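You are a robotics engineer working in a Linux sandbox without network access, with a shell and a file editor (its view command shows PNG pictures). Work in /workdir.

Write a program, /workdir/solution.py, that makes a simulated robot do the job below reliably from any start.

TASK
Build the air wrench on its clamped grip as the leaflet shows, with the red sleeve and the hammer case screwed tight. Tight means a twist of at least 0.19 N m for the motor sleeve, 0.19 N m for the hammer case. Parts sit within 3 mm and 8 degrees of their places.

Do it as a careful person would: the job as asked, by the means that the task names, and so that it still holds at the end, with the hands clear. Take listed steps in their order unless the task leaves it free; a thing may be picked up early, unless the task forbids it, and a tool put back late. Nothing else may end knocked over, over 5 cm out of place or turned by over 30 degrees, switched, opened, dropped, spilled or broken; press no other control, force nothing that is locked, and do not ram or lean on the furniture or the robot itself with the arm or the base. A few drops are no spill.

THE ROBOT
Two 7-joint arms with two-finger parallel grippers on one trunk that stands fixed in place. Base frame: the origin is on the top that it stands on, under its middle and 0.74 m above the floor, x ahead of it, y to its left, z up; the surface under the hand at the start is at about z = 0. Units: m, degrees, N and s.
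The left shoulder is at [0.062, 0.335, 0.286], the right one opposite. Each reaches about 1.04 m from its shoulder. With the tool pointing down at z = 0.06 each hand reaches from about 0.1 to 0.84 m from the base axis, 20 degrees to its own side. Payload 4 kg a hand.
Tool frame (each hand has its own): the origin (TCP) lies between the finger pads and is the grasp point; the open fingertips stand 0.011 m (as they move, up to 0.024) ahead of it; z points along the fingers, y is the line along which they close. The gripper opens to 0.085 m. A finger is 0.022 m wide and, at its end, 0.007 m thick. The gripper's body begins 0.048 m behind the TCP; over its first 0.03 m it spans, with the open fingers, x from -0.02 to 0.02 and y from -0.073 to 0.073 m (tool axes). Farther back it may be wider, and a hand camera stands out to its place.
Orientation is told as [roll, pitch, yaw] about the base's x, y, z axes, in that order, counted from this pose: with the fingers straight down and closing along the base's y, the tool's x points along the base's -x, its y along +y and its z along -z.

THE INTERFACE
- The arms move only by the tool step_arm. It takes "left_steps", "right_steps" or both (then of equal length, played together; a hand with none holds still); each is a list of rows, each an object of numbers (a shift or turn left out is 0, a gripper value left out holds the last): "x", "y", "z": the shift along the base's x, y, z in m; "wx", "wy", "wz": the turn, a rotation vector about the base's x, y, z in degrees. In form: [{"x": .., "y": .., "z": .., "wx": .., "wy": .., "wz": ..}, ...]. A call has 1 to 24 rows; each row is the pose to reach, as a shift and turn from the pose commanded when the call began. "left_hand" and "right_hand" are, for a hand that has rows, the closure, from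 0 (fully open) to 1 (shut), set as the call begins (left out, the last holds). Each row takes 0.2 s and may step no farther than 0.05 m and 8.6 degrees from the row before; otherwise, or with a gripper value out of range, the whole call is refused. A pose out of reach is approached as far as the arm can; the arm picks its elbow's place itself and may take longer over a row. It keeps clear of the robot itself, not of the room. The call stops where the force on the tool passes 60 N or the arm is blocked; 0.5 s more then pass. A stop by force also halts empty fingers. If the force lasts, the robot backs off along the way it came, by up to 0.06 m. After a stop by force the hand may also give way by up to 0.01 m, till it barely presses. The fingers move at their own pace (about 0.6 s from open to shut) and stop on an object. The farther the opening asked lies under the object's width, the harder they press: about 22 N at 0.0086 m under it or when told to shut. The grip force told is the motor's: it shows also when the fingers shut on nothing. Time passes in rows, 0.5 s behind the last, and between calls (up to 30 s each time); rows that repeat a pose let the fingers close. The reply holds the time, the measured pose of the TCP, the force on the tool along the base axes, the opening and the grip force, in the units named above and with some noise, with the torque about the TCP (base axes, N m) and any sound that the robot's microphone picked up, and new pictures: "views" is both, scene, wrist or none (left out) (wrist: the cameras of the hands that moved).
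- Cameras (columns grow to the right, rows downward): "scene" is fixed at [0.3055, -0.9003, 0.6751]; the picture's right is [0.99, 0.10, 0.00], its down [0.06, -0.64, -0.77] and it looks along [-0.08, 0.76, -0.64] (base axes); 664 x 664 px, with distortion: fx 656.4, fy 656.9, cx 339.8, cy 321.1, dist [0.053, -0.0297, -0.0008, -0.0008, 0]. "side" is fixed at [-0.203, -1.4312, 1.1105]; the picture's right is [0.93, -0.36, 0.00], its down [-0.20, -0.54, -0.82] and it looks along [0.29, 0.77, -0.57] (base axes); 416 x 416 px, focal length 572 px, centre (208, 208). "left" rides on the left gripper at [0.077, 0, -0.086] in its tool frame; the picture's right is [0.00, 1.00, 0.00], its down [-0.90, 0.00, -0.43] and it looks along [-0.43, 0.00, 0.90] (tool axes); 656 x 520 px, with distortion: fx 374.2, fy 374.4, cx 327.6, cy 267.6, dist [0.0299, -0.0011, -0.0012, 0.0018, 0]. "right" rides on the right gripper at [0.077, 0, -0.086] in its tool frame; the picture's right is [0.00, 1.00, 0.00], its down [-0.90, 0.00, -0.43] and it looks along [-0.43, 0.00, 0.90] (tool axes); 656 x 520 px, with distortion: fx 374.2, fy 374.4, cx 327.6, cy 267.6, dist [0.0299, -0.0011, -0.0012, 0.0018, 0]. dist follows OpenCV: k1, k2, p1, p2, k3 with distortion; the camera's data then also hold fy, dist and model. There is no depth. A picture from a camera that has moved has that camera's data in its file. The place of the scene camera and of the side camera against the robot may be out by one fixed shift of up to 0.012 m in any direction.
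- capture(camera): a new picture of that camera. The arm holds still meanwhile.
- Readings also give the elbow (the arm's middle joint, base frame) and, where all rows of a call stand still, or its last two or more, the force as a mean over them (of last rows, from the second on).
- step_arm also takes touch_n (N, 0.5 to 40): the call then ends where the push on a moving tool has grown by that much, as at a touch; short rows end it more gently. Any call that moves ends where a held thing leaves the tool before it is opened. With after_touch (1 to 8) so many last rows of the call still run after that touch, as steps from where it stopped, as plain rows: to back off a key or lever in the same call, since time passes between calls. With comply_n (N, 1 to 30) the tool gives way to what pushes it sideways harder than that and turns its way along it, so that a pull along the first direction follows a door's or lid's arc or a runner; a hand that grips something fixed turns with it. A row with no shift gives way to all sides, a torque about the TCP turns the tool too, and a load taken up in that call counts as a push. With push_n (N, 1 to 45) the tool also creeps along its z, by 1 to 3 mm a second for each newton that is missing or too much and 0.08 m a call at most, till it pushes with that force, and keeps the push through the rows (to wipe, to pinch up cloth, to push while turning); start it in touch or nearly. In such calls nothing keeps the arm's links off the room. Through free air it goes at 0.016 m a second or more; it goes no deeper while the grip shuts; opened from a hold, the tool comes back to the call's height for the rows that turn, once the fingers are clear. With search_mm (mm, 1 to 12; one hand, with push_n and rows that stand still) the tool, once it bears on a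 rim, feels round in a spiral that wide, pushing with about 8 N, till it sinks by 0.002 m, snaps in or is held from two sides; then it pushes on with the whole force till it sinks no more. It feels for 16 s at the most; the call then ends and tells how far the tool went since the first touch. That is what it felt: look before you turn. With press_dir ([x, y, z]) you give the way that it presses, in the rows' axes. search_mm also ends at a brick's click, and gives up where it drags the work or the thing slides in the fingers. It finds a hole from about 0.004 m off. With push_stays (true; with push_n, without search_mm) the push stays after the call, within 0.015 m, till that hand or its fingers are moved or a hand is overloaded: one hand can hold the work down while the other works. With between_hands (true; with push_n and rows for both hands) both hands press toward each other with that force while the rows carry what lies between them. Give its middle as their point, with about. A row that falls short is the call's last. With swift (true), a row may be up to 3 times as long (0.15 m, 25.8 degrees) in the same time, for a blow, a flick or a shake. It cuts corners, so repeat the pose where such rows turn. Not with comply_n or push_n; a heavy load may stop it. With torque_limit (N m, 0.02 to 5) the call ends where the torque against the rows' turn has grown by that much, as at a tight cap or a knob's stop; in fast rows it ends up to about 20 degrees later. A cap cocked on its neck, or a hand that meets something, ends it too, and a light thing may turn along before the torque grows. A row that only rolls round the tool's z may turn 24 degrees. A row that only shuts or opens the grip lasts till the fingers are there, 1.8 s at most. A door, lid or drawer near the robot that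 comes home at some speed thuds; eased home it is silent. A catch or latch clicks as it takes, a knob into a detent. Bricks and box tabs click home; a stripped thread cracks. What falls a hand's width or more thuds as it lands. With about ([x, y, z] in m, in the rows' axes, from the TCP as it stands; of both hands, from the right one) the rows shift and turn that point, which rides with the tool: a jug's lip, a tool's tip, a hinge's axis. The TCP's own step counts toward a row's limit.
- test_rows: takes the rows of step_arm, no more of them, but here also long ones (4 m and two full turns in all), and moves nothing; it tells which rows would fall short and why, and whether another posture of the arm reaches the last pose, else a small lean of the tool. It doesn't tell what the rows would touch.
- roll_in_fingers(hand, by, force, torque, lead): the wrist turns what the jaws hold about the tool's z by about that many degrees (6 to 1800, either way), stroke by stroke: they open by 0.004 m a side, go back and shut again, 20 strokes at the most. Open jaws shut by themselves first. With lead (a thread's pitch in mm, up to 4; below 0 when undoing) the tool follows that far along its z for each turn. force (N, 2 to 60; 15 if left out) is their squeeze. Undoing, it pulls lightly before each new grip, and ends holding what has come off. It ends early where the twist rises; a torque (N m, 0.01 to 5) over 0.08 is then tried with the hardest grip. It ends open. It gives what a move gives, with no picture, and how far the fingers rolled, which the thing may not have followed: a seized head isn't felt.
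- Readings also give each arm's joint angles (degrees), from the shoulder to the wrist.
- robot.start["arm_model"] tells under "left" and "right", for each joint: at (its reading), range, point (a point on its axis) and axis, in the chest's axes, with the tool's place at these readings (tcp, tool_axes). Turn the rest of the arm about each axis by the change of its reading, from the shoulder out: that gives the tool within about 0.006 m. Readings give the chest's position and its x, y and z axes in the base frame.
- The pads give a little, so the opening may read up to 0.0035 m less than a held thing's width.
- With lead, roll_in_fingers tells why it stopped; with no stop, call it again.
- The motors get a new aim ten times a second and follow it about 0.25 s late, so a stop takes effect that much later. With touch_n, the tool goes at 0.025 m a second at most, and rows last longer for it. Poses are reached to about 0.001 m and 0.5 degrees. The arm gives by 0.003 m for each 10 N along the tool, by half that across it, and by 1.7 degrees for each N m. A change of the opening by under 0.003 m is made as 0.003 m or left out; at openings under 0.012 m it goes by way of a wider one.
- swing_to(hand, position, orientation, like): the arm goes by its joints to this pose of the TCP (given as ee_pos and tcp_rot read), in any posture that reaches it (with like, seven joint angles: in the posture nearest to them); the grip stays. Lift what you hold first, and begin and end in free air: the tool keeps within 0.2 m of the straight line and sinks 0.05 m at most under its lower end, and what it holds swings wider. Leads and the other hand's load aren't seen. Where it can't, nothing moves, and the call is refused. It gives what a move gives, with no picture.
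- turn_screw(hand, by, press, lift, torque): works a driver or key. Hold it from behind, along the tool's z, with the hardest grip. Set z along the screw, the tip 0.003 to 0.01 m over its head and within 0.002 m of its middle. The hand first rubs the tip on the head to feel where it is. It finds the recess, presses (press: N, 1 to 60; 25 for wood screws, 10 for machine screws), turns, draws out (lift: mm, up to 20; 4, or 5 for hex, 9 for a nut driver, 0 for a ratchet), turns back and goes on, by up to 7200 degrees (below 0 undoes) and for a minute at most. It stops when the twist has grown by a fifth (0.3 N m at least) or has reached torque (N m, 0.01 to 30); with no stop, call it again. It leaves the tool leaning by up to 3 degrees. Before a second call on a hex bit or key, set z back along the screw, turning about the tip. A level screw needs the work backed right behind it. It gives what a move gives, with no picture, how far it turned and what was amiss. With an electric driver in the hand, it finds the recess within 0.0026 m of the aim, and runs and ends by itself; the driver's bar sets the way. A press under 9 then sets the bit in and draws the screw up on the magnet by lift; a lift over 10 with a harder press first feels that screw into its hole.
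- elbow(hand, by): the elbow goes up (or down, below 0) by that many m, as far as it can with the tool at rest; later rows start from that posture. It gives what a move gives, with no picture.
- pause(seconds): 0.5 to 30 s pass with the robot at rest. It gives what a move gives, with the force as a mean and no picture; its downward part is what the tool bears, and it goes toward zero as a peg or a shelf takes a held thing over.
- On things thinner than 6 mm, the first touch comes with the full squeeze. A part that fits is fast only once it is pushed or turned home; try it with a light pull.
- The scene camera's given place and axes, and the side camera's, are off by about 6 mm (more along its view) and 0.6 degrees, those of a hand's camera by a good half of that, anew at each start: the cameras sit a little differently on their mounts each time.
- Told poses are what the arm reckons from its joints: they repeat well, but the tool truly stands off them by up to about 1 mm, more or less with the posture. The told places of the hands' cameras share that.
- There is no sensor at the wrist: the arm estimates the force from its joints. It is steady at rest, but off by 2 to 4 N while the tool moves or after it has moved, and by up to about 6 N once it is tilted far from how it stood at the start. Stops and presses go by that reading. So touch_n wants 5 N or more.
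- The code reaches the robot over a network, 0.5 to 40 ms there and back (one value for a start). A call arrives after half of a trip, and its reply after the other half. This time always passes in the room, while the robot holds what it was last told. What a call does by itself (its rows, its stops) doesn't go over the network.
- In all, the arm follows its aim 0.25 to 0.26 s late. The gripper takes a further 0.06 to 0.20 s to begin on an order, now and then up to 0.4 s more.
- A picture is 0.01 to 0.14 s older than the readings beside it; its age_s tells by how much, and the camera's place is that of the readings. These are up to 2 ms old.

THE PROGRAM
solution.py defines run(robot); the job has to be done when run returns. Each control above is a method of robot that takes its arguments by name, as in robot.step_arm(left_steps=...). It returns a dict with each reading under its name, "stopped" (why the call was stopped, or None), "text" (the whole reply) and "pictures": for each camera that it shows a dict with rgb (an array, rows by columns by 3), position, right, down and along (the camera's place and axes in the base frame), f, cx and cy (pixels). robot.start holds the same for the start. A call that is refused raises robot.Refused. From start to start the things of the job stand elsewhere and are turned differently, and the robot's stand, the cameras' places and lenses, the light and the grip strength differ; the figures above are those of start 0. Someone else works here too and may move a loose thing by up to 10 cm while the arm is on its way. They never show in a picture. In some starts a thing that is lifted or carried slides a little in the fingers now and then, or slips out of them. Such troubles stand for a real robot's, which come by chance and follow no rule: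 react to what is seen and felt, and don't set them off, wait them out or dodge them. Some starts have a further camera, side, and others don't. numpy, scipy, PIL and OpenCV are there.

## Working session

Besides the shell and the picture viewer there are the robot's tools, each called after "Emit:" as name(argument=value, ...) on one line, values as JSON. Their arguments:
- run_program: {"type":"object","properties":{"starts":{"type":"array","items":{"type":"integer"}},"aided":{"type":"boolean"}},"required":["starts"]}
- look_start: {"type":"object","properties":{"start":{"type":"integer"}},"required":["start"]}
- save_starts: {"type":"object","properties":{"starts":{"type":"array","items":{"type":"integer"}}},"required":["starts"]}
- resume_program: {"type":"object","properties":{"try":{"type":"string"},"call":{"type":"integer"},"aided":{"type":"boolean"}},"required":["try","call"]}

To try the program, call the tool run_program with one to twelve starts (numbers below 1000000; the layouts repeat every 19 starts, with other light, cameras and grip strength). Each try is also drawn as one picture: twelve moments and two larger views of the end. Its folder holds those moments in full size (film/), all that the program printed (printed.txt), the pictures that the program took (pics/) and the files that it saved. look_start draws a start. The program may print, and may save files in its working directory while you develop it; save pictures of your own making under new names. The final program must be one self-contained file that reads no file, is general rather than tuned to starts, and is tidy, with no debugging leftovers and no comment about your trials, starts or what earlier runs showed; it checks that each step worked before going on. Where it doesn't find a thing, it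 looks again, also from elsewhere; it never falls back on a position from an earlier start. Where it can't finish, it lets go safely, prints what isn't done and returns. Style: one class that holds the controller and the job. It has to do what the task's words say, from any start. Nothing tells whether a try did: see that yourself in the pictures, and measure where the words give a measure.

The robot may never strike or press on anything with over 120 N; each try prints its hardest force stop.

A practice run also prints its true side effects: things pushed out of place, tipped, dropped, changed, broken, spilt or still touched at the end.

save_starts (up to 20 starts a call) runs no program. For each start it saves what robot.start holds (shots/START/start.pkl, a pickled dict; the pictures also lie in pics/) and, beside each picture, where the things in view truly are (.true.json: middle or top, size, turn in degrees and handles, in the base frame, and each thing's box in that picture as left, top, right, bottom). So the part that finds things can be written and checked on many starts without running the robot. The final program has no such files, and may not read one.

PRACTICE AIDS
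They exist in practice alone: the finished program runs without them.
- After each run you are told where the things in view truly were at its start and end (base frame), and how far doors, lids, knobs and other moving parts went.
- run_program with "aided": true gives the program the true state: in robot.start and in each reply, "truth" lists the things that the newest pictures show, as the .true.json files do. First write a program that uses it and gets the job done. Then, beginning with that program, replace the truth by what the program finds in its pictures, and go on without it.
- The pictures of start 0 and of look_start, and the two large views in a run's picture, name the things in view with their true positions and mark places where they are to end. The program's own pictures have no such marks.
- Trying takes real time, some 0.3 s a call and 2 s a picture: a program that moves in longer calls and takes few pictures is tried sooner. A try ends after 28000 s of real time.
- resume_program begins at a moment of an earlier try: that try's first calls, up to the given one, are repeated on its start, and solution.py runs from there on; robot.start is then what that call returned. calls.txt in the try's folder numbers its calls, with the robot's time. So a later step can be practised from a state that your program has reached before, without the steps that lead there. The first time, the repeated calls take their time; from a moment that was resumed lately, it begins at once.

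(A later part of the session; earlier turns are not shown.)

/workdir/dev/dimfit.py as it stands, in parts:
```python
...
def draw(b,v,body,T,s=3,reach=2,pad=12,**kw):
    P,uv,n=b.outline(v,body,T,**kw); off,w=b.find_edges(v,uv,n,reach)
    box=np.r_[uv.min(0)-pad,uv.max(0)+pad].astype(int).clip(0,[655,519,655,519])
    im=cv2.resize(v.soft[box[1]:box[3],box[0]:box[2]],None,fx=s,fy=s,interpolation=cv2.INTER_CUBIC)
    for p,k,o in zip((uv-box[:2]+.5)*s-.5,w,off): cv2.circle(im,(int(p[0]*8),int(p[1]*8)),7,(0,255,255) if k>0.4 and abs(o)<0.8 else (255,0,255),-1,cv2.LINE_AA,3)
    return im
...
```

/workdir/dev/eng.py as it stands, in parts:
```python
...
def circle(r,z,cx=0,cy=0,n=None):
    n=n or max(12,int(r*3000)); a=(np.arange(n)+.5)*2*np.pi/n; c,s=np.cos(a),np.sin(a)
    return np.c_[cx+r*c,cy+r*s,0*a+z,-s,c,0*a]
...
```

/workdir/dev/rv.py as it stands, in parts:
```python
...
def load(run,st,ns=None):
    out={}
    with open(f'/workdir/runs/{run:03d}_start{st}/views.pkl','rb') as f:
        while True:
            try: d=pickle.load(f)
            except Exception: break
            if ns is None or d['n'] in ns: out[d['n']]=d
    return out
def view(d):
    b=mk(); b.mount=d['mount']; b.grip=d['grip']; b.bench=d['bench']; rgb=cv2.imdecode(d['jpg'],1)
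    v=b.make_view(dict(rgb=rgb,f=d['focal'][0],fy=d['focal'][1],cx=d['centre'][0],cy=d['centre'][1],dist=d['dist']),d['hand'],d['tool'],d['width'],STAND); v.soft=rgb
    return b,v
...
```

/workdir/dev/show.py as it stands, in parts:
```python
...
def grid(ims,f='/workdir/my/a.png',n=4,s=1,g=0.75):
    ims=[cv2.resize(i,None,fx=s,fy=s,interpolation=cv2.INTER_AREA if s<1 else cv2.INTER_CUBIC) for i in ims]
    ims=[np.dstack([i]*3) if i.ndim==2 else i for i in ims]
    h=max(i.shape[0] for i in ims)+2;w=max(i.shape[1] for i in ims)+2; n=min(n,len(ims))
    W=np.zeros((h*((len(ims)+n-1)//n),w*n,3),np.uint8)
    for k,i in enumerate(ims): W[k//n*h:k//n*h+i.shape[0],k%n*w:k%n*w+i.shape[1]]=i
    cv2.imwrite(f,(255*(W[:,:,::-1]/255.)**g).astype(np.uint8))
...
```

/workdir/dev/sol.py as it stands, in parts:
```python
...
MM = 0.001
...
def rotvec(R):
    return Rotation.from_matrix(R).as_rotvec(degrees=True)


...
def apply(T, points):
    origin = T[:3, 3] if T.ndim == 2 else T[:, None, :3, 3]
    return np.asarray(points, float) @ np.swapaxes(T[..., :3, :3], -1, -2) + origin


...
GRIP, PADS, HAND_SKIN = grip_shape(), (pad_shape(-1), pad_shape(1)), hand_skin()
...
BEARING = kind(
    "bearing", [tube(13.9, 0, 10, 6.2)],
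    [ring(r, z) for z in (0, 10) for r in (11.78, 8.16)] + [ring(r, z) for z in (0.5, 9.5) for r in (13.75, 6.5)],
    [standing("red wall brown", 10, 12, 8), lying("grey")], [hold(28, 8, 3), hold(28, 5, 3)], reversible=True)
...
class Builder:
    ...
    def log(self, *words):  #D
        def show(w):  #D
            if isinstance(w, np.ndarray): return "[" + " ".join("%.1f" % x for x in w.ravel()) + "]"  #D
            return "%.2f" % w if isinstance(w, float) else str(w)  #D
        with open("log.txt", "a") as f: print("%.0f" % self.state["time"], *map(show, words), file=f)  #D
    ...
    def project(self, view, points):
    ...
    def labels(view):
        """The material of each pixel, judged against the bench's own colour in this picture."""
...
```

Emit:
run_program(starts=[0,3,12,14,15,16,18,1009,1011,1012,1013,1014], aided=true)

```text
start 0: the program ran to its end; ended at 696 s after 306 calls; force stops 0; side effects: none; picture: runs/013_start0/film.png
truly, at the start (base frame, m): sealed bearing middle [0.203, -0.114, 0.005], turned 110.0 degrees; sealed bearing middle [0.382, -0.182, 0.005], turned -67.0 degrees; bronze end plate middle [0.497, 0.121, 0.006], turned -7.0 degrees; vane rotor middle [0.408, -0.006, 0.041], turned -143.0 degrees; motor cylinder middle [0.24, 0.125, 0.02], turned 80.0 degrees; vane middle [0.39, 0.216, 0.023], turned 9.0 degrees; vane middle [0.396, 0.181, 0.023], turned 9.0 degrees; vane middle [0.401, 0.147, 0.023], turned 9.0 degrees; vane middle [0.407, 0.112, 0.023], turned 9.0 degrees; vane middle [0.412, 0.077, 0.023], turned 9.0 degrees; vane middle [0.418, 0.043, 0.023], turned 9.0 degrees; alloy end plate middle [0.285, 0.262, 0.006], turned -58.0 degrees; hammer cage middle [0.188, -0.281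, 0.022], turned 112.0 degrees; cam bush middle [0.342, -0.23, 0.006], turned -24.0 degrees; hammer pin middle [0.422, -0.166, 0.015], turned -155.0 degrees; hammer pin middle [0.218, -0.381, 0.015], turned 102.0 degrees
truly, at the end (base frame, m): sealed bearing middle [0.303, -0.125, 0.043], turned 99.0 degrees; sealed bearing middle [0.382, -0.182, 0.005], turned -67.0 degrees; bronze end plate middle [0.303, -0.125, 0.048], turned 98.0 degrees; vane rotor middle [0.303, -0.125, 0.082], turned -145.0 degrees; motor cylinder middle [0.302, -0.124, 0.074], turned 98.0 degrees; vane middle [0.26, 0.042, 0.02], turned -60.0 degrees; hammer cage middle [0.188, -0.281, 0.022], turned 112.0 degrees; cam bush middle [0.342, -0.23, 0.006], turned -24.0 degrees; hammer pin middle [0.422, -0.166, 0.015], turned -155.0 degrees; hammer pin middle [0.218, -0.381, 0.015], turned 102.0 degrees; cam spring middle [0.474, -0.142, 0.009], turned 120.0 degrees; drive anvil middle [0.413, -0.348, 0.012], turned 163.0 degrees; motor sleeve middle [0.305, -0.302, 0.041], turned -68.0 degrees; hammer case middle [0.421, -0.483, 0.028], turned 30.0 degrees; green cell middle [0.401, -0.601, 0.025], turned -81.0 degrees; green cell middle [0.408, -0.643, 0.025], turned -81.0 degrees
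Trying again: the cylinder is not where it was
Trying again: the vane has moved
Trying again: the vane doesn't sit in its place
Trying again: the vane has moved
Trying again: the right arm was held up
Trying again: the right arm was held up
Trying again: the right arm was held up
Trying again: the right arm was held up
Trying again: the right arm was held up
Trying again: the right arm was held up
Trying again: the right arm was held up
Trying again: the right arm was held up
Trying again: the right arm was held up
Trying again: the left arm was held up
Trying again: the left arm was held up
Trying again: the left arm was held up
Trying again: the left arm was held up
Trying again: the left arm was held up
Gave up: the left arm was held up. Not built in: vane, vane, vane, vane, alloy plate, bearing, sleeve, cage, pin, pin, bush, spring, anvil, case

start 3: the program ran to its end; ended at 1219 s after 636 calls; force stops 0; side effects: none; picture: runs/013_start3/film.png
truly, at the start (base frame, m): sealed bearing middle [0.274, 0.325, 0.005], turned 93.0 degrees; sealed bearing middle [0.273, 0.165, 0.005], turned -88.0 degrees; bronze end plate middle [0.3, -0.04, 0.006], turned 91.0 degrees; vane rotor middle [0.376, -0.084, 0.041], turned 150.0 degrees; motor cylinder middle [0.439, 0.279, 0.02], turned -21.0 degrees; vane middle [0.34, 0.366, 0.023], turned 9.0 degrees; vane middle [0.346, 0.331, 0.023], turned 9.0 degrees; vane middle [0.351, 0.297, 0.023], turned 9.0 degrees; vane middle [0.357, 0.262, 0.023], turned 9.0 degrees; vane middle [0.362, 0.227, 0.023], turned 9.0 degrees; vane middle [0.368, 0.193, 0.023], turned 9.0 degrees; alloy end plate middle [0.481, 0.373, 0.006], turned -170.0 degrees; hammer cage middle [0.136, -0.026, 0.022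], turned -28.0 degrees; cam bush middle [0.437, 0.2, 0.006], turned -138.0 degrees; hammer pin middle [0.505, -0.279, 0.015], turned 40.0 degrees; hammer pin middle [0.326, -0.33, 0.015], turned -9.0 degrees
truly, at the end (base frame, m): sealed bearing middle [0.253, 0.026, 0.105], turned 82.0 degrees; sealed bearing middle [0.253, 0.026, 0.043], turned -59.0 degrees; bronze end plate middle [0.253, 0.026, 0.048], turned 99.0 degrees; vane rotor middle [0.252, 0.025, 0.082], turned 160.0 degrees; motor cylinder middle [0.252, 0.025, 0.074], turned -81.0 degrees; alloy end plate middle [0.252, 0.025, 0.1], turned 99.0 degrees; hammer cage middle [0.253, 0.025, 0.132], turned -81.0 degrees; cam bush middle [0.253, 0.025, 0.13], turned 141.0 degrees; hammer pin middle [0.25, 0.041, 0.139], turned 0.0 degrees; hammer pin middle [0.255, 0.01, 0.139], turned 48.0 degrees; cam spring middle [0.252, 0.025, 0.145], turned 165.0 degrees; drive anvil middle [0.253, 0.026, 0.169], turned -78.0 degrees; motor sleeve middle [0.252, 0.025, 0.075], turned 37.0 degrees; hammer case middle [0.252, 0.025, 0.149], turned -21.0 degrees; green cell middle [0.364, -0.534, 0.025], turned -81.0 degrees; green cell middle [0.358, -0.493, 0.025], turned -81.0 degrees
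Trying again: the vane has moved
Trying again: the pin is not in the fingers
Trying again: the pin is not in the fingers
Trying again: the pin has moved
Trying again: the pin is not between the fingers

start 12: the program ran to its end; ended at 1095 s after 582 calls; force stops 0; side effects: none; picture: runs/013_start12/film.png
truly, at the start (base frame, m): sealed bearing middle [0.153, 0.332, 0.005], turned 93.0 degrees; sealed bearing middle [0.163, 0.509, 0.005], turned -51.0 degrees; bronze end plate middle [0.109, 0.225, 0.006], turned 57.0 degrees; vane rotor middle [0.334, -0.013, 0.041], turned -171.0 degrees; motor cylinder middle [0.22, 0.425, 0.02], turned 84.0 degrees; vane middle [0.34, 0.466, 0.023], turned 9.0 degrees; vane middle [0.346, 0.431, 0.023], turned 9.0 degrees; vane middle [0.351, 0.397, 0.023], turned 9.0 degrees; vane middle [0.357, 0.362, 0.023], turned 9.0 degrees; vane middle [0.362, 0.327, 0.023], turned 9.0 degrees; vane middle [0.368, 0.293, 0.023], turned 9.0 degrees; alloy end plate middle [0.164, 0.09, 0.006], turned 69.0 degrees; hammer cage middle [0.256, -0.051, 0.022], turned 1.0 degrees; cam bush middle [0.374, 0.225, 0.006], turned -99.0 degrees; hammer pin middle [0.439, 0.125, 0.015], turned 6.0 degrees; hammer pin middle [0.426, 0.196, 0.015], turned 1.0 degrees
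truly, at the end (base frame, m): sealed bearing middle [0.253, 0.126, 0.043], turned -168.0 degrees; sealed bearing middle [0.253, 0.126, 0.105], turned -72.0 degrees; bronze end plate middle [0.253, 0.126, 0.048], turned -81.0 degrees; vane rotor middle [0.253, 0.126, 0.082], turned -140.0 degrees; motor cylinder middle [0.252, 0.125, 0.074], turned -81.0 degrees; vane middle [0.258, 0.139, 0.074], turned -111.0 degrees; vane middle [0.262, 0.115, 0.074], turned -51.0 degrees; vane middle [0.248, 0.113, 0.074], turned -110.0 degrees; vane middle [0.238, 0.124, 0.074], turned 10.0 degrees; vane middle [0.244, 0.137, 0.074], turned -50.0 degrees; alloy end plate middle [0.252, 0.125, 0.1], turned 99.0 degrees; hammer cage middle [0.252, 0.126, 0.132], turned 99.0 degrees; cam bush middle [0.252, 0.126, 0.13], turned -103.0 degrees; cam spring middle [0.252, 0.125, 0.145], turned 120.0 degrees; drive anvil middle [0.252, 0.125, 0.169], turned -80.0 degrees; motor sleeve middle [0.252, 0.125, 0.075], turned 69.0 degrees
Trying again: the sleeve has moved

start 14: the program ran to its end; ended at 522 s after 286 calls; force stops 0; side effects: none; picture: runs/013_start14/film.png
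truly, at the start (base frame, m): sealed bearing middle [0.511, -0.11, 0.005], turned 90.0 degrees; sealed bearing middle [0.122, 0.102, 0.005], turned -171.0 degrees; bronze end plate middle [0.316, -0.012, 0.006], turned -128.0 degrees; vane rotor middle [0.214, -0.136, 0.041], turned 26.0 degrees; motor cylinder middle [0.472, 0.278, 0.02], turned 26.0 degrees; vane middle [0.39, 0.216, 0.023], turned 9.0 degrees; vane middle [0.396, 0.181, 0.023], turned 9.0 degrees; vane middle [0.401, 0.147, 0.023], turned 9.0 degrees; vane middle [0.407, 0.112, 0.023], turned 9.0 degrees; vane middle [0.412, 0.077, 0.023], turned 9.0 degrees; vane middle [0.418, 0.043, 0.023], turned 9.0 degrees; alloy end plate middle [0.492, 0.066, 0.006], turned -98.0 degrees; hammer cage middle [0.161, -0.289, 0.022], turned 29.0 degrees; cam bush middle [0.418, -0.306, 0.006], turned -88.0 degrees; hammer pin middle [0.426, -0.356, 0.015], turned -118.0 degrees; hammer pin middle [0.213, -0.419, 0.015], turned 48.0 degrees
truly, at the end (base frame, m): sealed bearing middle [0.511, -0.11, 0.005], turned 90.0 degrees; sealed bearing middle [0.302, -0.125, 0.043], turned -152.0 degrees; bronze end plate middle [0.302, -0.125, 0.048], turned -81.0 degrees; vane rotor middle [0.302, -0.125, 0.082], turned 34.0 degrees; motor cylinder middle [0.302, -0.124, 0.074], turned -82.0 degrees; vane middle [0.39, 0.216, 0.023], turned 9.0 degrees; vane middle [0.26, 0.038, 0.02], turned -60.0 degrees; vane middle [0.401, 0.147, 0.023], turned 9.0 degrees; alloy end plate middle [0.492, 0.066, 0.006], turned -98.0 degrees; hammer cage middle [0.161, -0.289, 0.022], turned 29.0 degrees; cam bush middle [0.418, -0.306, 0.006], turned -88.0 degrees; hammer pin middle [0.426, -0.356, 0.015], turned -118.0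 degrees; hammer pin middle [0.213, -0.419, 0.015], turned 48.0 degrees; cam spring middle [0.158, -0.1, 0.009], turned -46.0 degrees; drive anvil middle [0.431, -0.463, 0.012], turned 16.0 degrees; motor sleeve middle [0.617, -0.372, 0.03], turned 133.0 degrees
Trying again: the vane doesn't sit in its place
Trying again: the vane has moved
Trying again: the right arm was held up
Trying again: the right arm was held up
Trying again: the right arm was held up
Trying again: the right arm was held up
Trying again: the right arm was held up
Trying again: the right arm was held up
Trying again: the right arm was held up
Trying again: the right arm was held up
Trying again: the right arm was held up
Trying again: the left arm was held up
Trying again: the left arm was held up
Trying again: the left arm was held up
Trying again: the left arm was held up
Trying again: the left arm was held up
Gave up: the left arm was held up. Not built in: vane, vane, vane, vane, alloy plate, bearing, sleeve, cage, pin, pin, bush, spring, anvil, case

start 15: the program ran to its end; ended at 1204 s after 601 calls; force stops 0; side effects: none; picture: runs/013_start15/film.png
truly, at the start (base frame, m): sealed bearing middle [0.313, 0.104, 0.005], turned 41.0 degrees; sealed bearing middle [0.47, 0.265, 0.005], turned 177.0 degrees; bronze end plate middle [0.101, 0.202, 0.006], turned -29.0 degrees; vane rotor middle [0.541, -0.348, 0.041], turned -105.0 degrees; motor cylinder middle [0.274, 0.246, 0.02], turned 155.0 degrees; vane middle [0.34, 0.266, 0.023], turned 9.0 degrees; vane middle [0.346, 0.231, 0.023], turned 9.0 degrees; vane middle [0.351, 0.197, 0.023], turned 9.0 degrees; vane middle [0.357, 0.162, 0.023], turned 9.0 degrees; vane middle [0.362, 0.127,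 0.023], turned 9.0 degrees; vane middle [0.368, 0.093, 0.023], turned 9.0 degrees; alloy end plate middle [0.417, 0.043, 0.006], turned -157.0 degrees; hammer cage middle [0.216, 0.123, 0.022], turned -101.0 degrees; cam bush middle [0.308, -0.331, 0.006], turned -149.0 degrees; hammer pin middle [0.382, -0.461, 0.015], turned -62.0 degrees; hammer pin middle [0.536, -0.3, 0.015], turned 55.0 degrees
truly, at the end (base frame, m): sealed bearing middle [0.253, -0.075, 0.105], turned 59.0 degrees; sealed bearing middle [0.253, -0.075, 0.043], turned 106.0 degrees; vane rotor middle [0.252, -0.075, 0.082], turned -22.0 degrees; motor cylinder middle [0.253, -0.075, 0.074], turned 98.0 degrees; vane middle [0.248, -0.088, 0.074], turned -111.0 degrees; vane middle [0.239, -0.077, 0.074], turned 8.0 degrees; vane middle [0.244, -0.064, 0.074], turned 127.0 degrees; vane middle [0.258, -0.062, 0.074], turned 66.0 degrees; vane middle [0.266, -0.073, 0.074], turned 6.0 degrees; alloy end plate middle [0.253, -0.075, 0.1], turned -81.0 degrees; hammer cage middle [0.252, -0.075, 0.132], turned -82.0 degrees; cam bush middle [0.252, -0.075, 0.13], turned -141.0 degrees; hammer pin middle [0.25, -0.059, 0.139], turned 53.0 degrees; hammer pin middle [0.254, -0.09, 0.139], turned 172.0 degrees; cam spring middle [0.252, -0.074, 0.145], turned 143.0 degrees; drive anvil middle [0.252, -0.075, 0.169], turned -80.0 degrees
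Trying again: the thread doesn't take the sleeve

start 16: the program ran to its end; ended at 535 s after 295 calls; force stops 0; side effects: none; picture: runs/013_start16/film.png
truly, at the start (base frame, m): sealed bearing middle [0.475, 0.048, 0.005], turned -113.0 degrees; sealed bearing middle [0.222, -0.139, 0.005], turned -91.0 degrees; bronze end plate middle [0.449, -0.035, 0.006], turned 31.0 degrees; vane rotor middle [0.264, -0.416, 0.041], turned -169.0 degrees; motor cylinder middle [0.178, 0.2, 0.02], turned 27.0 degrees; vane middle [0.39, 0.216, 0.023], turned 9.0 degrees; vane middle [0.396, 0.181, 0.023], turned 9.0 degrees; vane middle [0.401, 0.147, 0.023], turned 9.0 degrees; vane middle [0.407, 0.112, 0.023], turned 9.0 degrees; vane middle [0.412, 0.077, 0.023], turned 9.0 degrees; vane middle [0.418, 0.043, 0.023], turned 9.0 degrees; alloy end plate middle [0.309, 0.25, 0.006], turned -137.0 degrees; hammer cage middle [0.305, -0.215, 0.022], turned -62.0 degrees; cam bush middle [0.232, -0.07, 0.006], turned 118.0 degrees; hammer pin middle [0.465, -0.49, 0.015], turned -106.0 degrees; hammer pin middle [0.348, -0.282, 0.015], turned -158.0 degrees
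truly, at the end (base frame, m): sealed bearing middle [0.475, 0.048, 0.005], turned -113.0 degrees; sealed bearing middle [0.303, -0.125, 0.043], turned -43.0 degrees; bronze end plate middle [0.303, -0.125, 0.048], turned 99.0 degrees; vane rotor middle [0.303, -0.124, 0.082], turned -146.0 degrees; motor cylinder middle [0.303, -0.125, 0.074], turned 98.0 degrees; vane middle [0.26, 0.04, 0.02], turned -60.0 degrees; vane middle [0.295, -0.113, 0.074], turned -55.0 degrees; vane middle [0.401, 0.147, 0.023], turned 9.0 degrees; vane middle [0.407, 0.112, 0.023], turned 9.0 degrees; vane middle [0.309, -0.113, 0.074], turned 66.0 degrees; vane middle [0.317, -0.124, 0.074], turned 6.0 degrees; alloy end plate middle [0.309, 0.25, 0.006], turned -137.0 degrees; hammer cage middle [0.305, -0.215, 0.022], turned -62.0 degrees; cam bush middle [0.232, -0.07, 0.006], turned 118.0 degrees; hammer pin middle [0.465, -0.49, 0.015], turned -106.0 degrees; hammer pin middle [0.348, -0.282, 0.015], turned -158.0 degrees
Trying again: the vane has moved
Trying again: the vane doesn't sit in its place
Trying again: the right arm was held up
Trying again: the right arm was held up
Trying again: the right arm was held up
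Trying again: the right arm was held up
Trying again: the right arm was held up
Trying again: the right arm was held up
Trying again: the right arm was held up
Trying again: the right arm was held up
Trying again: the right arm was held up
Trying again: the left arm was held up
Trying again: the left arm was held up
Trying again: the left arm was held up
Trying again: the left arm was held up
Trying again: the left arm was held up
Gave up: the left arm was held up. Not built in: vane, vane, vane, vane, alloy plate, bearing, sleeve, cage, pin, pin, bush, spring, anvil, case

start 18: the program ran to its end; ended at 164 s after 83 calls; force stops 0; side effects: none; picture: runs/013_start18/film.png
truly, at the start (base frame, m): sealed bearing middle [0.078, -0.009, 0.005], turned -109.0 degrees; sealed bearing middle [0.39, -0.245, 0.005], turned -3.0 degrees; bronze end plate middle [0.459, -0.039, 0.006], turned 68.0 degrees; vane rotor middle [0.291, -0.53, 0.041], turned -87.0 degrees; motor cylinder middle [0.297, 0.058, 0.02], turned 30.0 degrees; vane middle [0.39, 0.216, 0.023], turned 9.0 degrees; vane middle [0.396, 0.181, 0.023], turned 9.0 degrees; vane middle [0.401, 0.147, 0.023], turned 9.0 degrees; vane middle [0.407, 0.112, 0.023], turned 9.0 degrees; vane middle [0.412, 0.077, 0.023], turned 9.0 degrees; vane middle [0.418, 0.043, 0.023], turned 9.0 degrees; alloy end plate middle [0.208, 0.211, 0.006], turned 178.0 degrees; hammer cage middle [0.139, 0.039, 0.022], turned -167.0 degrees; cam bush middle [0.635, -0.291, 0.006], turned 178.0 degrees; hammer pin middle [0.373, -0.384, 0.015], turned 176.0 degrees; hammer pin middle [0.268, -0.444, 0.015], turned 90.0 degrees
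truly, at the end (base frame, m): sealed bearing middle [0.078, -0.009, 0.005], turned -109.0 degrees; sealed bearing middle [0.501, 0.26, 0.005], turned 37.0 degrees; bronze end plate middle [0.459, -0.039, 0.006], turned 68.0 degrees; vane rotor middle [0.291, -0.53, 0.041], turned -87.0 degrees; motor cylinder middle [0.297, 0.058, 0.02], turned 30.0 degrees; vane middle [0.39, 0.216, 0.023], turned 9.0 degrees; vane middle [0.396, 0.181, 0.023], turned 9.0 degrees; vane middle [0.401, 0.147, 0.023], turned 9.0 degrees; vane middle [0.407, 0.112, 0.023], turned 9.0 degrees; vane middle [0.412, 0.077, 0.023], turned 9.0 degrees; vane middle [0.418, 0.043, 0.023], turned 9.0 degrees; alloy end plate middle [0.208, 0.211, 0.006], turned 178.0 degrees; hammer cage middle [0.139, 0.039, 0.022], turned -167.0 degrees; cam bush middle [0.635, -0.291, 0.006], turned 178.0 degrees; hammer pin middle [0.373, -0.384, 0.015], turned 176.0 degrees; hammer pin middle [0.268, -0.444, 0.015], turned 90.0 degrees
Trying again: the right arm was held up
Trying again: the right arm was held up
Trying again: the right arm was held up
Trying again: the right arm was held up
Trying again: the right arm was held up
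Trying again: the right arm was held up
Trying again: the right arm was held up
Trying again: the right arm was held up
Trying again: the right arm was held up
Trying again: the right arm was held up
Trying again: the left arm was held up
Trying again: the left arm was held up
Trying again: the left arm was held up
Trying again: the left arm was held up
Trying again: the left arm was held up
Trying again: the left arm was held up
Gave up: the left arm was held up. Not built in: bearing, bronze plate, rotor, cylinder, vane, vane, vane, vane, vane, vane, alloy plate, bearing, sleeve, cage, pin, pin, bush, spring, anvil, case

start 1009: the program ran to its end; ended at 3267 s after 1189 calls; force stops 0; side effects: none; picture: runs/013_start1009/film.png
truly, at the start (base frame, m): sealed bearing middle [0.311, 0.18, 0.005], turned -35.0 degrees; sealed bearing middle [0.024, 0.177, 0.005], turned 124.0 degrees; bronze end plate middle [0.431, 0.019, 0.006], turned 3.0 degrees; vane rotor middle [0.431, 0.128, 0.041], turned 20.0 degrees; motor cylinder middle [0.204, 0.284, 0.02], turned -114.0 degrees; vane middle [0.34, 0.366, 0.023], turned 9.0 degrees; vane middle [0.346, 0.331, 0.023], turned 9.0 degrees; vane middle [0.351, 0.297, 0.023], turned 9.0 degrees; vane middle [0.357, 0.262, 0.023], turned 9.0 degrees; vane middle [0.362, 0.227, 0.023], turned 9.0 degrees; vane middle [0.368, 0.193, 0.023], turned 9.0 degrees; alloy end plate middle [0.251, -0.156, 0.006], turned -23.0 degrees; hammer cage middle [0.312, -0.064, 0.022], turned 128.0 degrees; cam bush middle [0.299, 0.122, 0.006], turned 48.0 degrees; hammer pin middle [0.338, -0.199, 0.015], turned 107.0 degrees; hammer pin middle [0.376, -0.159, 0.015], turned 46.0 degrees
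truly, at the end (base frame, m): sealed bearing middle [0.318, 0.361, 0.014], turned -86.0 degrees; sealed bearing middle [0.253, 0.025, 0.043], turned 65.0 degrees; bronze end plate middle [0.253, 0.025, 0.048], turned -81.0 degrees; vane rotor middle [0.252, 0.025, 0.082], turned 19.0 degrees; motor cylinder middle [0.252, 0.026, 0.074], turned -82.0 degrees; vane middle [0.24, 0.205, 0.005], turned -100.0 degrees; vane middle [0.346, 0.331, 0.023], turned 9.0 degrees; vane middle [0.249, 0.037, 0.074], turned -73.0 degrees; vane middle [0.263, 0.036, 0.074], turned 47.0 degrees; vane middle [0.336, 0.219, 0.015], turned -171.0 degrees; vane middle [0.267, 0.022, 0.074], turned -15.0 degrees; alloy end plate middle [0.251, -0.156, 0.006], turned -23.0 degrees; hammer cage middle [0.312, -0.064, 0.022], turned 128.0 degrees; cam bush middle [0.299, 0.122, 0.006], turned 48.0 degrees; hammer pin middle [0.338, -0.199, 0.015], turned 107.0 degrees; hammer pin middle [0.376, -0.159, 0.015], turned 46.0 degrees
Trying again: the bearing is not in the fingers
Trying again: the bronze plate is not in the fingers
Trying again: the rotor is not in the fingers
Trying again: the cylinder is not in the fingers
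Trying again: the vane is not in the fingers
Trying again: the vane is not in the fingers
Trying again: the vane has moved
Trying again: the vane doesn't sit in its place
Trying again: the vane doesn't go in
Trying again: the vane doesn't go in
Trying again: the vane doesn't go in
Trying again: the vane sits awry in the fingers
Trying again: the vane doesn't go in
Trying again: the vane doesn't go in
Trying again: the vane doesn't go in
Trying again: the vane sits awry in the fingers
Trying again: the vane sits awry in the fingers
Trying again: the left arm was held up
Trying again: the left arm was held up
Trying again: the left arm was held up
Trying again: the left arm was held up
Trying again: the left arm was held up
Gave up: the left arm was held up. Not built in: vane, vane, vane, vane, alloy plate, bearing, sleeve, cage, pin, pin, bush, spring, anvil, case

start 1011: the program ran to its end; ended at 1955 s after 956 calls; force stops 0; side effects: none; picture: runs/013_start1011/film.png
truly, at the start (base frame, m): sealed bearing middle [0.263, 0.015, 0.005], turned -15.0 degrees; sealed bearing middle [0.341, 0.02, 0.005], turned 128.0 degrees; bronze end plate middle [0.415, 0.009, 0.006], turned -142.0 degrees; vane rotor middle [0.254, -0.473, 0.041], turned 76.0 degrees; motor cylinder middle [0.258, 0.088, 0.02], turned 30.0 degrees; vane middle [0.34, 0.266, 0.023], turned 9.0 degrees; vane middle [0.346, 0.231, 0.023], turned 9.0 degrees; vane middle [0.351, 0.197, 0.023], turned 9.0 degrees; vane middle [0.357, 0.162, 0.023], turned 9.0 degrees; vane middle [0.362, 0.127, 0.023], turned 9.0 degrees; vane middle [0.368, 0.093, 0.023], turned 9.0 degrees; alloy end plate middle [0.001, 0.13, 0.006], turned 103.0 degrees; hammer cage middle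 [0.098, -0.052, 0.022], turned -15.0 degrees; cam bush middle [0.341, -0.334, 0.006], turned -78.0 degrees; hammer pin middle [0.295, -0.134, 0.015], turned -109.0 degrees; hammer pin middle [0.455, -0.053, 0.015], turned 124.0 degrees
truly, at the end (base frame, m): sealed bearing middle [0.253, -0.074, 0.105], turned -87.0 degrees; sealed bearing middle [0.252, -0.075, 0.043], turned 102.0 degrees; bronze end plate middle [0.253, -0.075, 0.048], turned -81.0 degrees; motor cylinder middle [0.253, -0.074, 0.074], turned 99.0 degrees; alloy end plate middle [0.253, -0.074, 0.1], turned 99.0 degrees; hammer cage middle [0.253, -0.074, 0.132], turned -81.0 degrees; cam bush middle [0.253, -0.074, 0.13], turned -33.0 degrees; drive anvil middle [0.253, -0.074, 0.169], turned -81.0 degrees; motor sleeve middle [0.252, -0.075, 0.075], turned 115.0 degrees; hammer case middle [0.252, -0.075, 0.149], turned -35.0 degrees; green cell middle [0.351, -0.551, 0.025], turned -81.0 degrees; green cell middle [0.358, -0.593, 0.025], turned -81.0 degrees; green cell middle [0.405, -0.543, 0.025], turned -81.0 degrees; green cell middle [0.411, -0.584, 0.025], turned -81.0 degrees; green cell middle [0.364, -0.634, 0.025], turned -81.0 degrees; green cell middle [0.418, -0.626, 0.025], turned -81.0 degrees
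Trying again: the bearing is not in the fingers
Trying again: the bronze plate is not in the fingers
Trying again: the cylinder is not in the fingers
Trying again: the vane is not in the fingers
Trying again: the vane is not in the fingers
Trying again: the vane is not in the fingers
Trying again: the vane is not where it was
Trying again: the alloy plate is not in the fingers
Trying again: the sleeve is not in the fingers
Trying again: the thread doesn't take the sleeve
Trying again: the right arm finds no way
Trying again: the cage is not in the fingers
Trying again: the pin is not in the fingers
Trying again: the case is not in the fingers

start 1012: the program ran to its end; ended at 2354 s after 837 calls; force stops 0; side effects: none; picture: runs/013_start1012/film.png
truly, at the start (base frame, m): sealed bearing middle [0.044, 0.231, 0.005], turned 110.0 degrees; sealed bearing middle [0.224, -0.127, 0.005], turned -127.0 degrees; bronze end plate middle [0.415, 0.305, 0.006], turned 43.0 degrees; vane rotor middle [0.361, -0.071, 0.041], turned -12.0 degrees; motor cylinder middle [0.094, 0.156, 0.02], turned 142.0 degrees; vane middle [0.29, 0.316, 0.023], turned 9.0 degrees; vane middle [0.296, 0.281, 0.023], turned 9.0 degrees; vane middle [0.301, 0.247, 0.023], turned 9.0 degrees; vane middle [0.307, 0.212, 0.023], turned 9.0 degrees; vane middle [0.312, 0.177, 0.023], turned 9.0 degrees; vane middle [0.318, 0.143, 0.023], turned 9.0 degrees; alloy end plate middle [0.153, 0.04, 0.006], turned 74.0 degrees; hammer cage middle [0.21, 0.22, 0.022], turned -110.0 degrees; cam bush middle [0.182, -0.209, 0.006], turned 113.0 degrees; hammer pin middle [0.217, 0.029, 0.015], turned -61.0 degrees; hammer pin middle [0.431, -0.159, 0.015], turned -70.0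 degrees
truly, at the end (base frame, m): sealed bearing middle [0.044, 0.231, 0.005], turned 110.0 degrees; bronze end plate middle [0.202, -0.025, 0.048], turned -81.0 degrees; vane rotor middle [0.203, -0.025, 0.082], turned -150.0 degrees; motor cylinder middle [0.202, -0.025, 0.074], turned 99.0 degrees; vane middle [0.315, 0.187, 0.018], turned -1.0 degrees; alloy end plate middle [0.221, 0.123, 0.006], turned 62.0 degrees; hammer cage middle [0.442, -0.421, 0.022], turned 162.0 degrees; cam bush middle [0.182, -0.209, 0.006], turned 113.0 degrees; hammer pin middle [0.217, 0.029, 0.015], turned -61.0 degrees; hammer pin middle [0.431, -0.159, 0.015], turned -70.0 degrees; cam spring middle [0.24, -0.162, 0.009], turned 61.0 degrees; drive anvil middle [0.174, -0.337, 0.013], turned 153.0 degrees; motor sleeve middle [0.063, -0.181, 0.03], turned 38.0 degrees; hammer case middle [0.514, -0.297, 0.028], turned -170.0 degrees; green cell middle [0.308, -0.543, 0.025], turned -81.0 degrees; green cell middle [0.301, -0.501, 0.025], turned -81.0 degrees
Trying again: the bronze plate is not in the fingers
Trying again: the rotor is not in the fingers
Trying again: the rotor has moved
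Trying again: the cylinder is not in the fingers
Trying again: the vane is not in the fingers
Trying again: the vane has moved
Trying again: the vane has moved
Trying again: the vane has moved
Trying again: the vane has moved
Trying again: the vane is not between the fingers
Trying again: the vane is not in the fingers
Trying again: the vane can't be reached
Trying again: the vane has moved
Trying again: the vane is not where it was
Trying again: the vane is not where it was
Trying again: the vane is not where it was
Trying again: the vane is not between the fingers
Trying again: the vane is not between the fingers
Trying again: the vane is not where it was
Trying again: the vane is not where it was
Trying again: the vane can't be reached
Trying again: the vane has moved
Trying again: the vane has moved
Trying again: the vane is not between the fingers
Trying again: the spring is not between the fingers
Trying again: the cage is not in the fingers
Trying again: the vane can't be reached
Trying again: the vane can't be reached
Gave up: the vane can't be reached. Not built in: vane, alloy plate, bearing, sleeve, cage, pin, pin, bush, spring, anvil, case

start 1013: the program ran to its end; ended at 754 s after 330 calls; force stops 0; side effects: none; picture: runs/013_start1013/film.png
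truly, at the start (base frame, m): sealed bearing middle [0.339, 0.2, 0.005], turned 79.0 degrees; sealed bearing middle [0.207, 0.018, 0.005], turned -35.0 degrees; bronze end plate middle [0.459, -0.171, 0.006], turned -10.0 degrees; vane rotor middle [0.37, -0.233, 0.041], turned -106.0 degrees; motor cylinder middle [0.35, 0.004, 0.02], turned -97.0 degrees; vane middle [0.39, 0.216, 0.023], turned 9.0 degrees; vane middle [0.396, 0.181, 0.023], turned 9.0 degrees; vane middle [0.401, 0.147, 0.023], turned 9.0 degrees; vane middle [0.407, 0.112, 0.023], turned 9.0 degrees; vane middle [0.412, 0.077, 0.023], turned 9.0 degrees; vane middle [0.418, 0.043, 0.023], turned 9.0 degrees; alloy end plate middle [0.19, 0.24, 0.006], turned 59.0 degrees; hammer cage middle [0.311, -0.33, 0.022], turned -57.0 degrees; cam bush middle [0.26, -0.552, 0.006], turned 112.0 degrees; hammer pin middle [0.424, -0.268, 0.015], turned -62.0 degrees; hammer pin middle [0.454, -0.119, 0.015], turned 73.0 degrees
truly, at the end (base frame, m): sealed bearing middle [0.339, 0.2, 0.005], turned 79.0 degrees; sealed bearing middle [0.303, -0.125, 0.043], turned -58.0 degrees; bronze end plate middle [0.302, -0.125, 0.048], turned -82.0 degrees; vane rotor middle [0.303, -0.125, 0.082], turned -87.0 degrees; motor cylinder middle [0.303, -0.124, 0.074], turned -81.0 degrees; vane middle [0.261, 0.039, 0.02], turned -60.0 degrees; vane middle [0.396, 0.181, 0.023], turned 9.0 degrees; vane middle [0.401, 0.147, 0.023], turned 9.0 degrees; vane middle [0.407, 0.112, 0.023], turned 9.0 degrees; vane middle [0.317, -0.124, 0.074], turned 4.0 degrees; vane middle [0.309, -0.112, 0.074], turned -115.0 degrees; alloy end plate middle [0.19, 0.24, 0.006], turned 59.0 degrees; hammer cage middle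 [0.311, -0.33, 0.022], turned -57.0 degrees; cam bush middle [0.26, -0.552, 0.006], turned 112.0 degrees; hammer pin middle [0.424, -0.268, 0.015], turned -62.0 degrees; hammer pin middle [0.454, -0.119, 0.015], turned 73.0 degrees
Trying again: the spring is not in the fingers
Trying again: the vane has moved
Trying again: the vane has moved
Trying again: the vane doesn't sit in its place
Trying again: the right arm was held up
Trying again: the right arm was held up
Trying again: the right arm was held up
Trying again: the right arm was held up
Trying again: the right arm was held up
Trying again: the right arm was held up
Trying again: the right arm was held up
Trying again: the right arm was held up
Trying again: the left arm was held up
Trying again: the left arm was held up
Trying again: the left arm was held up
Trying again: the left arm was held up
Trying again: the left arm was held up
Trying again: the left arm was held up
Trying again: the left arm was held up
Gave up: the left arm was held up. Not built in: vane, vane, vane, vane, vane, alloy plate, bearing, sleeve, cage, pin, pin, bush, spring, anvil, case

start 1014: the program ran to its end; ended at 1168 s after 538 calls; force stops 0; side effects: none; picture: runs/013_start1014/film.png
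truly, at the start (base frame, m): sealed bearing middle [0.363, -0.035, 0.005], turned 141.0 degrees; sealed bearing middle [0.363, 0.106, 0.005], turned -178.0 degrees; bronze end plate middle [0.237, 0.293, 0.006], turned 11.0 degrees; vane rotor middle [0.438, 0.096, 0.041], turned -136.0 degrees; motor cylinder middle [0.135, 0.149, 0.02], turned -95.0 degrees; vane middle [0.34, 0.366, 0.023], turned 9.0 degrees; vane middle [0.346, 0.331, 0.023], turned 9.0 degrees; vane middle [0.351, 0.297, 0.023], turned 9.0 degrees; vane middle [0.357, 0.262, 0.023], turned 9.0 degrees; vane middle [0.362, 0.227, 0.023], turned 9.0 degrees; vane middle [0.368, 0.193, 0.023], turned 9.0 degrees; alloy end plate middle [0.057, 0.223, 0.006], turned 81.0 degrees; hammer cage middle [0.263, 0.212, 0.022], turned -143.0 degrees; cam bush middle [0.381, -0.35, 0.006], turned 74.0 degrees; hammer pin middle [0.207, 0.022, 0.015], turned 14.0 degrees; hammer pin middle [0.182, -0.047, 0.015], turned -171.0 degrees
truly, at the end (base frame, m): sealed bearing middle [0.253, 0.025, 0.043], turned 152.0 degrees; sealed bearing middle [0.56, -0.239, 0.005], turned 102.0 degrees; bronze end plate middle [0.253, 0.025, 0.048], turned 99.0 degrees; vane rotor middle [0.253, 0.025, 0.082], turned 159.0 degrees; motor cylinder middle [0.253, 0.026, 0.074], turned -81.0 degrees; vane middle [0.244, 0.036, 0.074], turned -51.0 degrees; vane middle [0.266, 0.027, 0.074], turned 9.0 degrees; vane middle [0.257, 0.038, 0.074], turned 71.0 degrees; vane middle [0.38, 0.199, 0.021], turned -21.0 degrees; vane middle [0.421, 0.223, 0.002], turned -167.0 degrees; alloy end plate middle [0.057, 0.223, 0.006], turned 81.0 degrees; hammer cage middle [0.263, 0.212, 0.022], turned -143.0 degrees; cam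 bush middle [0.381, -0.35, 0.006], turned 74.0 degrees; hammer pin middle [0.539, -0.159, 0.015], turned 14.0 degrees; hammer pin middle [0.34, -0.101, 0.015], turned -131.0 degrees; cam spring middle [0.179, 0.14, 0.009], turned 42.0 degrees
Trying again: the bronze plate is not in the fingers
Trying again: the cylinder is not in the fingers
Trying again: the vane is not in the fingers
Trying again: the vane is not in the fingers
Trying again: the vane has moved
Trying again: the vane is not in the fingers
Trying again: the vane is not between the fingers
Trying again: the vane can't be reached
Trying again: the vane is not between the fingers
Trying again: the vane is not between the fingers
Trying again: the fingers met something at the vane
Trying again: the vane is not where it was
Trying again: the vane is not between the fingers
Trying again: the vane has moved
Trying again: the vane is not between the fingers
Trying again: the vane can't be reached
Trying again: the vane can't be reached
Trying again: the vane can't be reached
Gave up: the vane can't be reached. Not built in: vane, vane, alloy plate, bearing, sleeve, cage, pin, pin, bush, spring, anvil, case
```

```bash
cd /workdir; cat dev/lg.sh; for s in 18 16; do echo == $s; grep -n -B14 -A5 -m1 "STOP" runs/013_start$s/log.txt | cut -c1-330; done; grep -m4 STOP runs/013_start18/log.txt | tail -1 | cut -c1-900
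```

```text
#!/bin/bash
# usage: lg.sh run start [from] [to]
grep -E "^[0-9]+ " /workdir/runs/$1_start$2/log.txt | awk -v a=${3:-0} -v b=${4:-99999} '$1>=a && $1<=b' | grep -v -E "^\S+     (swing|trim${5:+|$5})" | sed -E 's/the force on the tool changed by as much as was asked.*got/TOUCH/; s/stopped in row [0-9]+ \([a-z]+ hand\): //; s/; the commanded pose is now the measured one//; s/ 0\.0\]/]/g; s/\[-?0\.0 -?0\.0\]//g' | cut -c1-200
== 18
40-105     look 15
41-105   seen bearing 0.33 [0.8 1.8 0.0] [0.0 0.0 0.0]
42-105   wider bearing 0.33 [0.8 1.8 0.0] [0.0 0.0 0.0]
43-105   wider bearing 0.33 [0.8 1.8 0.0] [0.0 0.0 0.0]
44-107     trim [0.1 -0.1] [-0.0 0.3 0.1]
45-108   at [-0.3 -0.0 -0.1] False False
46-109   shut 27.70 [0.4 -0.4 -0.2] [-1.4 -1.3 0.6]
47-115     swing left 42.60 2.80 [62.1 35.7 0.6 85.9 -0.4 58.2 20.1] 0.60
48-116     look 16
49-116   sight 0.22 [-0.1 0.2 0.0] [0.0 0.0 0.0]
50-116   held 0.10 1
51-116   watch 7.35 0.06
52-116   DETOUR
53-118     swing right 0.00 1.80 [-27.1 2.6 9.6 102.7 -0.7 74.7 36.9] 9.60
54:122 STOP right  [0.3 0.3 -263.6] [323.3 -519.7 540.4] -36.0, 6.2, 0.3, 56.1, -0.3, 117.6, 36.2]
55-right_elbow: [0.0941, -0.361, 0.7038]
56-right hand out of reach, approached as far as the arm can: row 1 (row 1: joint 6 at its end (1 is at the shoulder); short by 0.007 m and 0.0 degrees)
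57-right joints allow a turn about the tool's z of: [210.0, -140.0]
58-chest position: [0.0001, -0.0001, 0.2858]
59-chest axes: [[1.0, 0.0, 0.0], [0.0, 1.0, 0.0], [0.0, 0.0, 1.0]]
== 16
231-448   in True 92.14 want 74.00 [2.5 0.4] [-0.4 0.9 1.0]
232-448     look 59
233-465   search 91.14 None  position: [0.0, 0.0, 0.2858]
234-chest axes: [[1.0, 0.0, 0.0001], [0.0, 1.0, 0.0], [-0.0001, 0.0, 1.0]]
235-467   in True 91.64 want 74.00 [2.0 0.2] [0.1 0.4 1.9]
236-467     look 60
237-484   search 91.03 None  position: [0.0, 0.0, 0.2858]
238-chest axes: [[1.0, 0.0, 0.0001], [0.0, 1.0, 0.0], [-0.0001, 0.0, 1.0]]
239-488     swing left 5.30 1.00 [61.6 30.7 -0.8 85.1 0.5 64.3 -8.4] 0.80
240-488     look 61
241-488   sight 0.64 [0.9 -0.1 0.0] [0.0 0.0 -1.6]
242-488   watch 8.86 0.22
243-488   DETOUR
244-490     swing right 0.00 1.40 [-25.7 2.6 11.1 102.7 -0.7 74.8 37.0] 11.10
245:493 STOP right  [0.0 0.4 -53.7] [323.0 -519.6 540.3] es: [-36.4, 6.2, -0.3, 56.2, -0.1, 117.5, 36.1]
246-right_elbow: [0.093, -0.3612, 0.704]
247-right hand out of reach, approached as far as the arm can: row 10 (row 10: joint 6 at its end (1 is at the shoulder); short by 0.007 m and 0.0 degrees)
248-right joints allow a turn about the tool's z of: [210.0, -140.0]
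249-chest position: [0.0, 0.0, 0.2858]
250-chest axes: [[1.0, 0.0, 0.0], [0.0, 1.0, 0.0], [0.0, 0.0, 1.0]]
129 STOP right  [0.0 -0.1 -39.2] [323.0 -519.7 543.3] [-35.9, 6.0, 0.5, 55.8, -0.3, 117.7, 36.2]
```

```bash
cd /workdir/dev; ./lg.sh 013 16 290 450 | grep -v "look" | cut -c1-150; python3 rv.py 13 18 15 16
```

```text
290   in False 74.06 want 74.00 [-0.3 0.2] [0.2 -0.5 -1.2]
295   check 0.37 0.00 else 0.25 4.00 colour 0.39
295 PICK vane 0.00 [397.7 181.3 22.4] left 3.00 [180.0 0.0 -4.5] 1.40 16.00 None
303   seen vane 0.32 [-1.1 -1.6] [0.0 0.0 7.6]
303   wider vane 0.39 [-1.4 -0.0] [0.0 0.0 24.6]
303   wider vane 0.39 [-1.3 -0.0] [0.0 0.0 24.6]
303 MISHAP the vane has moved
306 PICK vane 0.00 [396.3 181.2 22.4] left 3.00 [180.0 0.0 -4.5] 0.88 16.00 None
309   seen vane 0.46 [0.4 0.5] [0.0 0.0 0.8]
309   wider vane 0.46 [0.4 0.5] [0.0 0.0 0.4]
314   at [0.1 0.9 0.2] False False
314   shut 3.20 [-0.2 0.8 0.3] [-0.5 -1.2 -1.1]
320   sight 0.62 [1.1 -0.5] [0.0 0.0 0.5]
324   in False 73.92 want 74.00 [0.1 -0.2] [-0.2 -0.8 -1.7]
329   check 0.27 1.00 else 0.13 4.00 colour 0.04
344   check 0.42 -2.00 else 0.33 4.00 colour 0.00
344 MISHAP the vane doesn't sit in its place
364   check 0.42 -2.00 else 0.33 4.00 colour 0.00
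364 SEEK ['vane'] [294.3 -112.6]
382 PICK vane 0.00 [390.1 215.9 22.4] left 3.00 [180.0 0.0 -4.5] 0.86 16.00 None
395   seen vane 0.47 [0.8 0.5] [0.0 0.0 2.3]
395   wider vane 0.46 [0.8 0.5] [0.0 0.0 2.9]
398   at [0.6 -0.6 0.1] False False
399   shut 3.20 [-0.6 -0.6 0.1] [-0.5 -0.5 -1.2]
405   sight 0.64 [1.1 -0.8] [0.0 0.0 1.0]
410   in True 92.22 want 74.00 [0.8 -1.6] [0.8 1.5 0.5]
428   search 91.83 None  position: [0.0, 0.0, 0.2858]
429   in True 92.04 want 74.00 [1.6 -0.7] [0.7 -0.3 -2.1]
446   search 91.94 None  position: [0.0, 0.0, 0.2858]
448   in True 92.14 want 74.00 [2.5 0.4] [-0.4 0.9 1.0]
```

View /workdir/my/a.png

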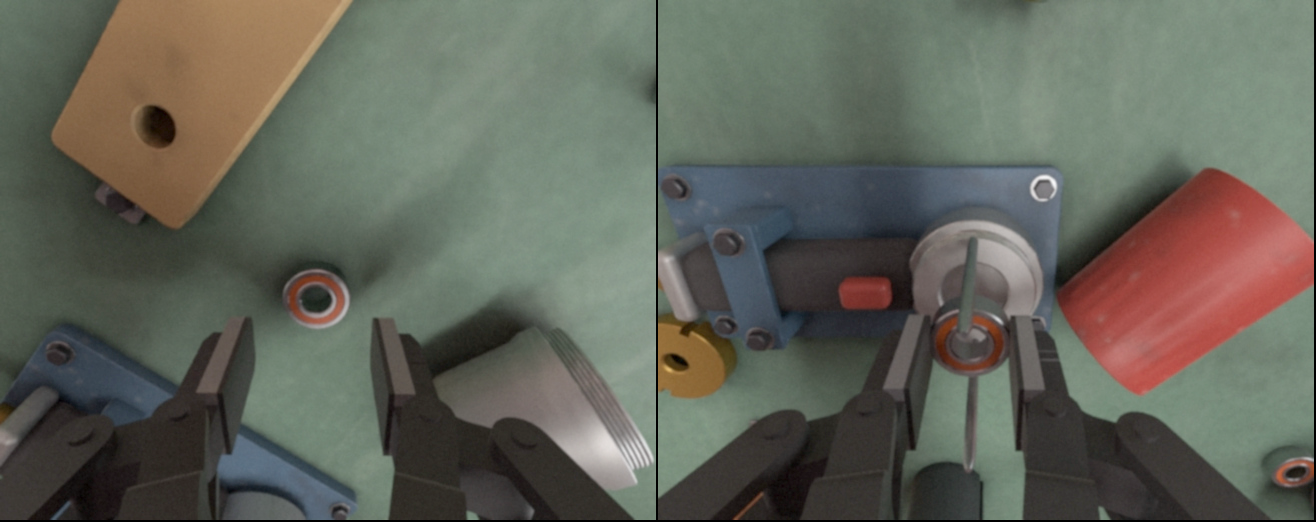

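```bash
cd /workdir/dev; cat > t.py <<'E'
from rv import *
D=load(13,18,[13,14,15,16]); d=D[16]; b,v=view(d); g=d['grip'][d['hand']]
print(d['mount'][d['hand']][:3,3]/MM, rotvec(d['mount'][d['hand']][:3,:3]@N0[:3,:3].T), d['width'])
ims=[draw(b,v,GRIP,g,s=2), draw(b,v,BEARING,v.tool@d['held'][1],s=5)]
d=load(13,16)
L=open('/workdir/runs/013_start16/log.txt').read().split('\n'); n=[int(L[k-1].split()[-1]) for k,l in enumerate(L) if l.startswith('329   check')][0]
for k in (n-1,n,n+1):
    e=d[k]; b,v=view(e); g=e['grip'][e['hand']]; c=b.project(v,apply(g,[0,0,92*MM])).astype(int)
    im=v.soft.copy(); p=b.project(v,apply(g@e['stack'][-1][1],[0,0,.04])).astype(int); cv2.circle(im,tuple(map(int,p)),12,(0,255,255),1)
    ims.append(cv2.resize(cv2.copyMakeBorder(im,90,90,90,90,0)[c[1]:c[1]+180,c[0]:c[0]+180],None,fx=2.5,fy=2.5,interpolation=cv2.INTER_CUBIC))
    print(v.soft[p[1],p[0]], b.labels(v)[p[1]-1:p[1]+2,p[0]-1:p[0]+2].ravel(), np.median(v.soft), np.median(v.soft.reshape(-1,3),0))
grid(ims,n=3)
E
python3 t.py; head -39 ../runs/013_start18/log.txt | grep calib;  grep calib ../runs/011_start18/log.txt
```

```text
[ 70.62  -1.37 -82.42] [-1.6   1.9  -0.39] 0.0277
[95 93 93] [1 1 1 1 1 1 1 1 1] 89.0 [ 84. 104.  91.]
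[124  81  64] [6 6 6 6 6 6 6 6 6] 80.0 [74. 90. 80.]
[127 129 129] [1 1 1 1 1 1 1 1 1] 86.0 [ 80. 102.  88.]
66 calibrated right [302.0 -124.5 0.7] [-0.1 -0.0 9.0] 0.19
90 calibrated left [302.6 -124.1 -0.0] [-0.1 -0.0 8.5] 0.66
67 calibrated right [302.0 -124.3 0.6] [-0.0 -0.1 9.0] 0.19
91 calibrated left [302.4 -124.9 0.8] [-0.0 -0.0 8.9] 0.28
```

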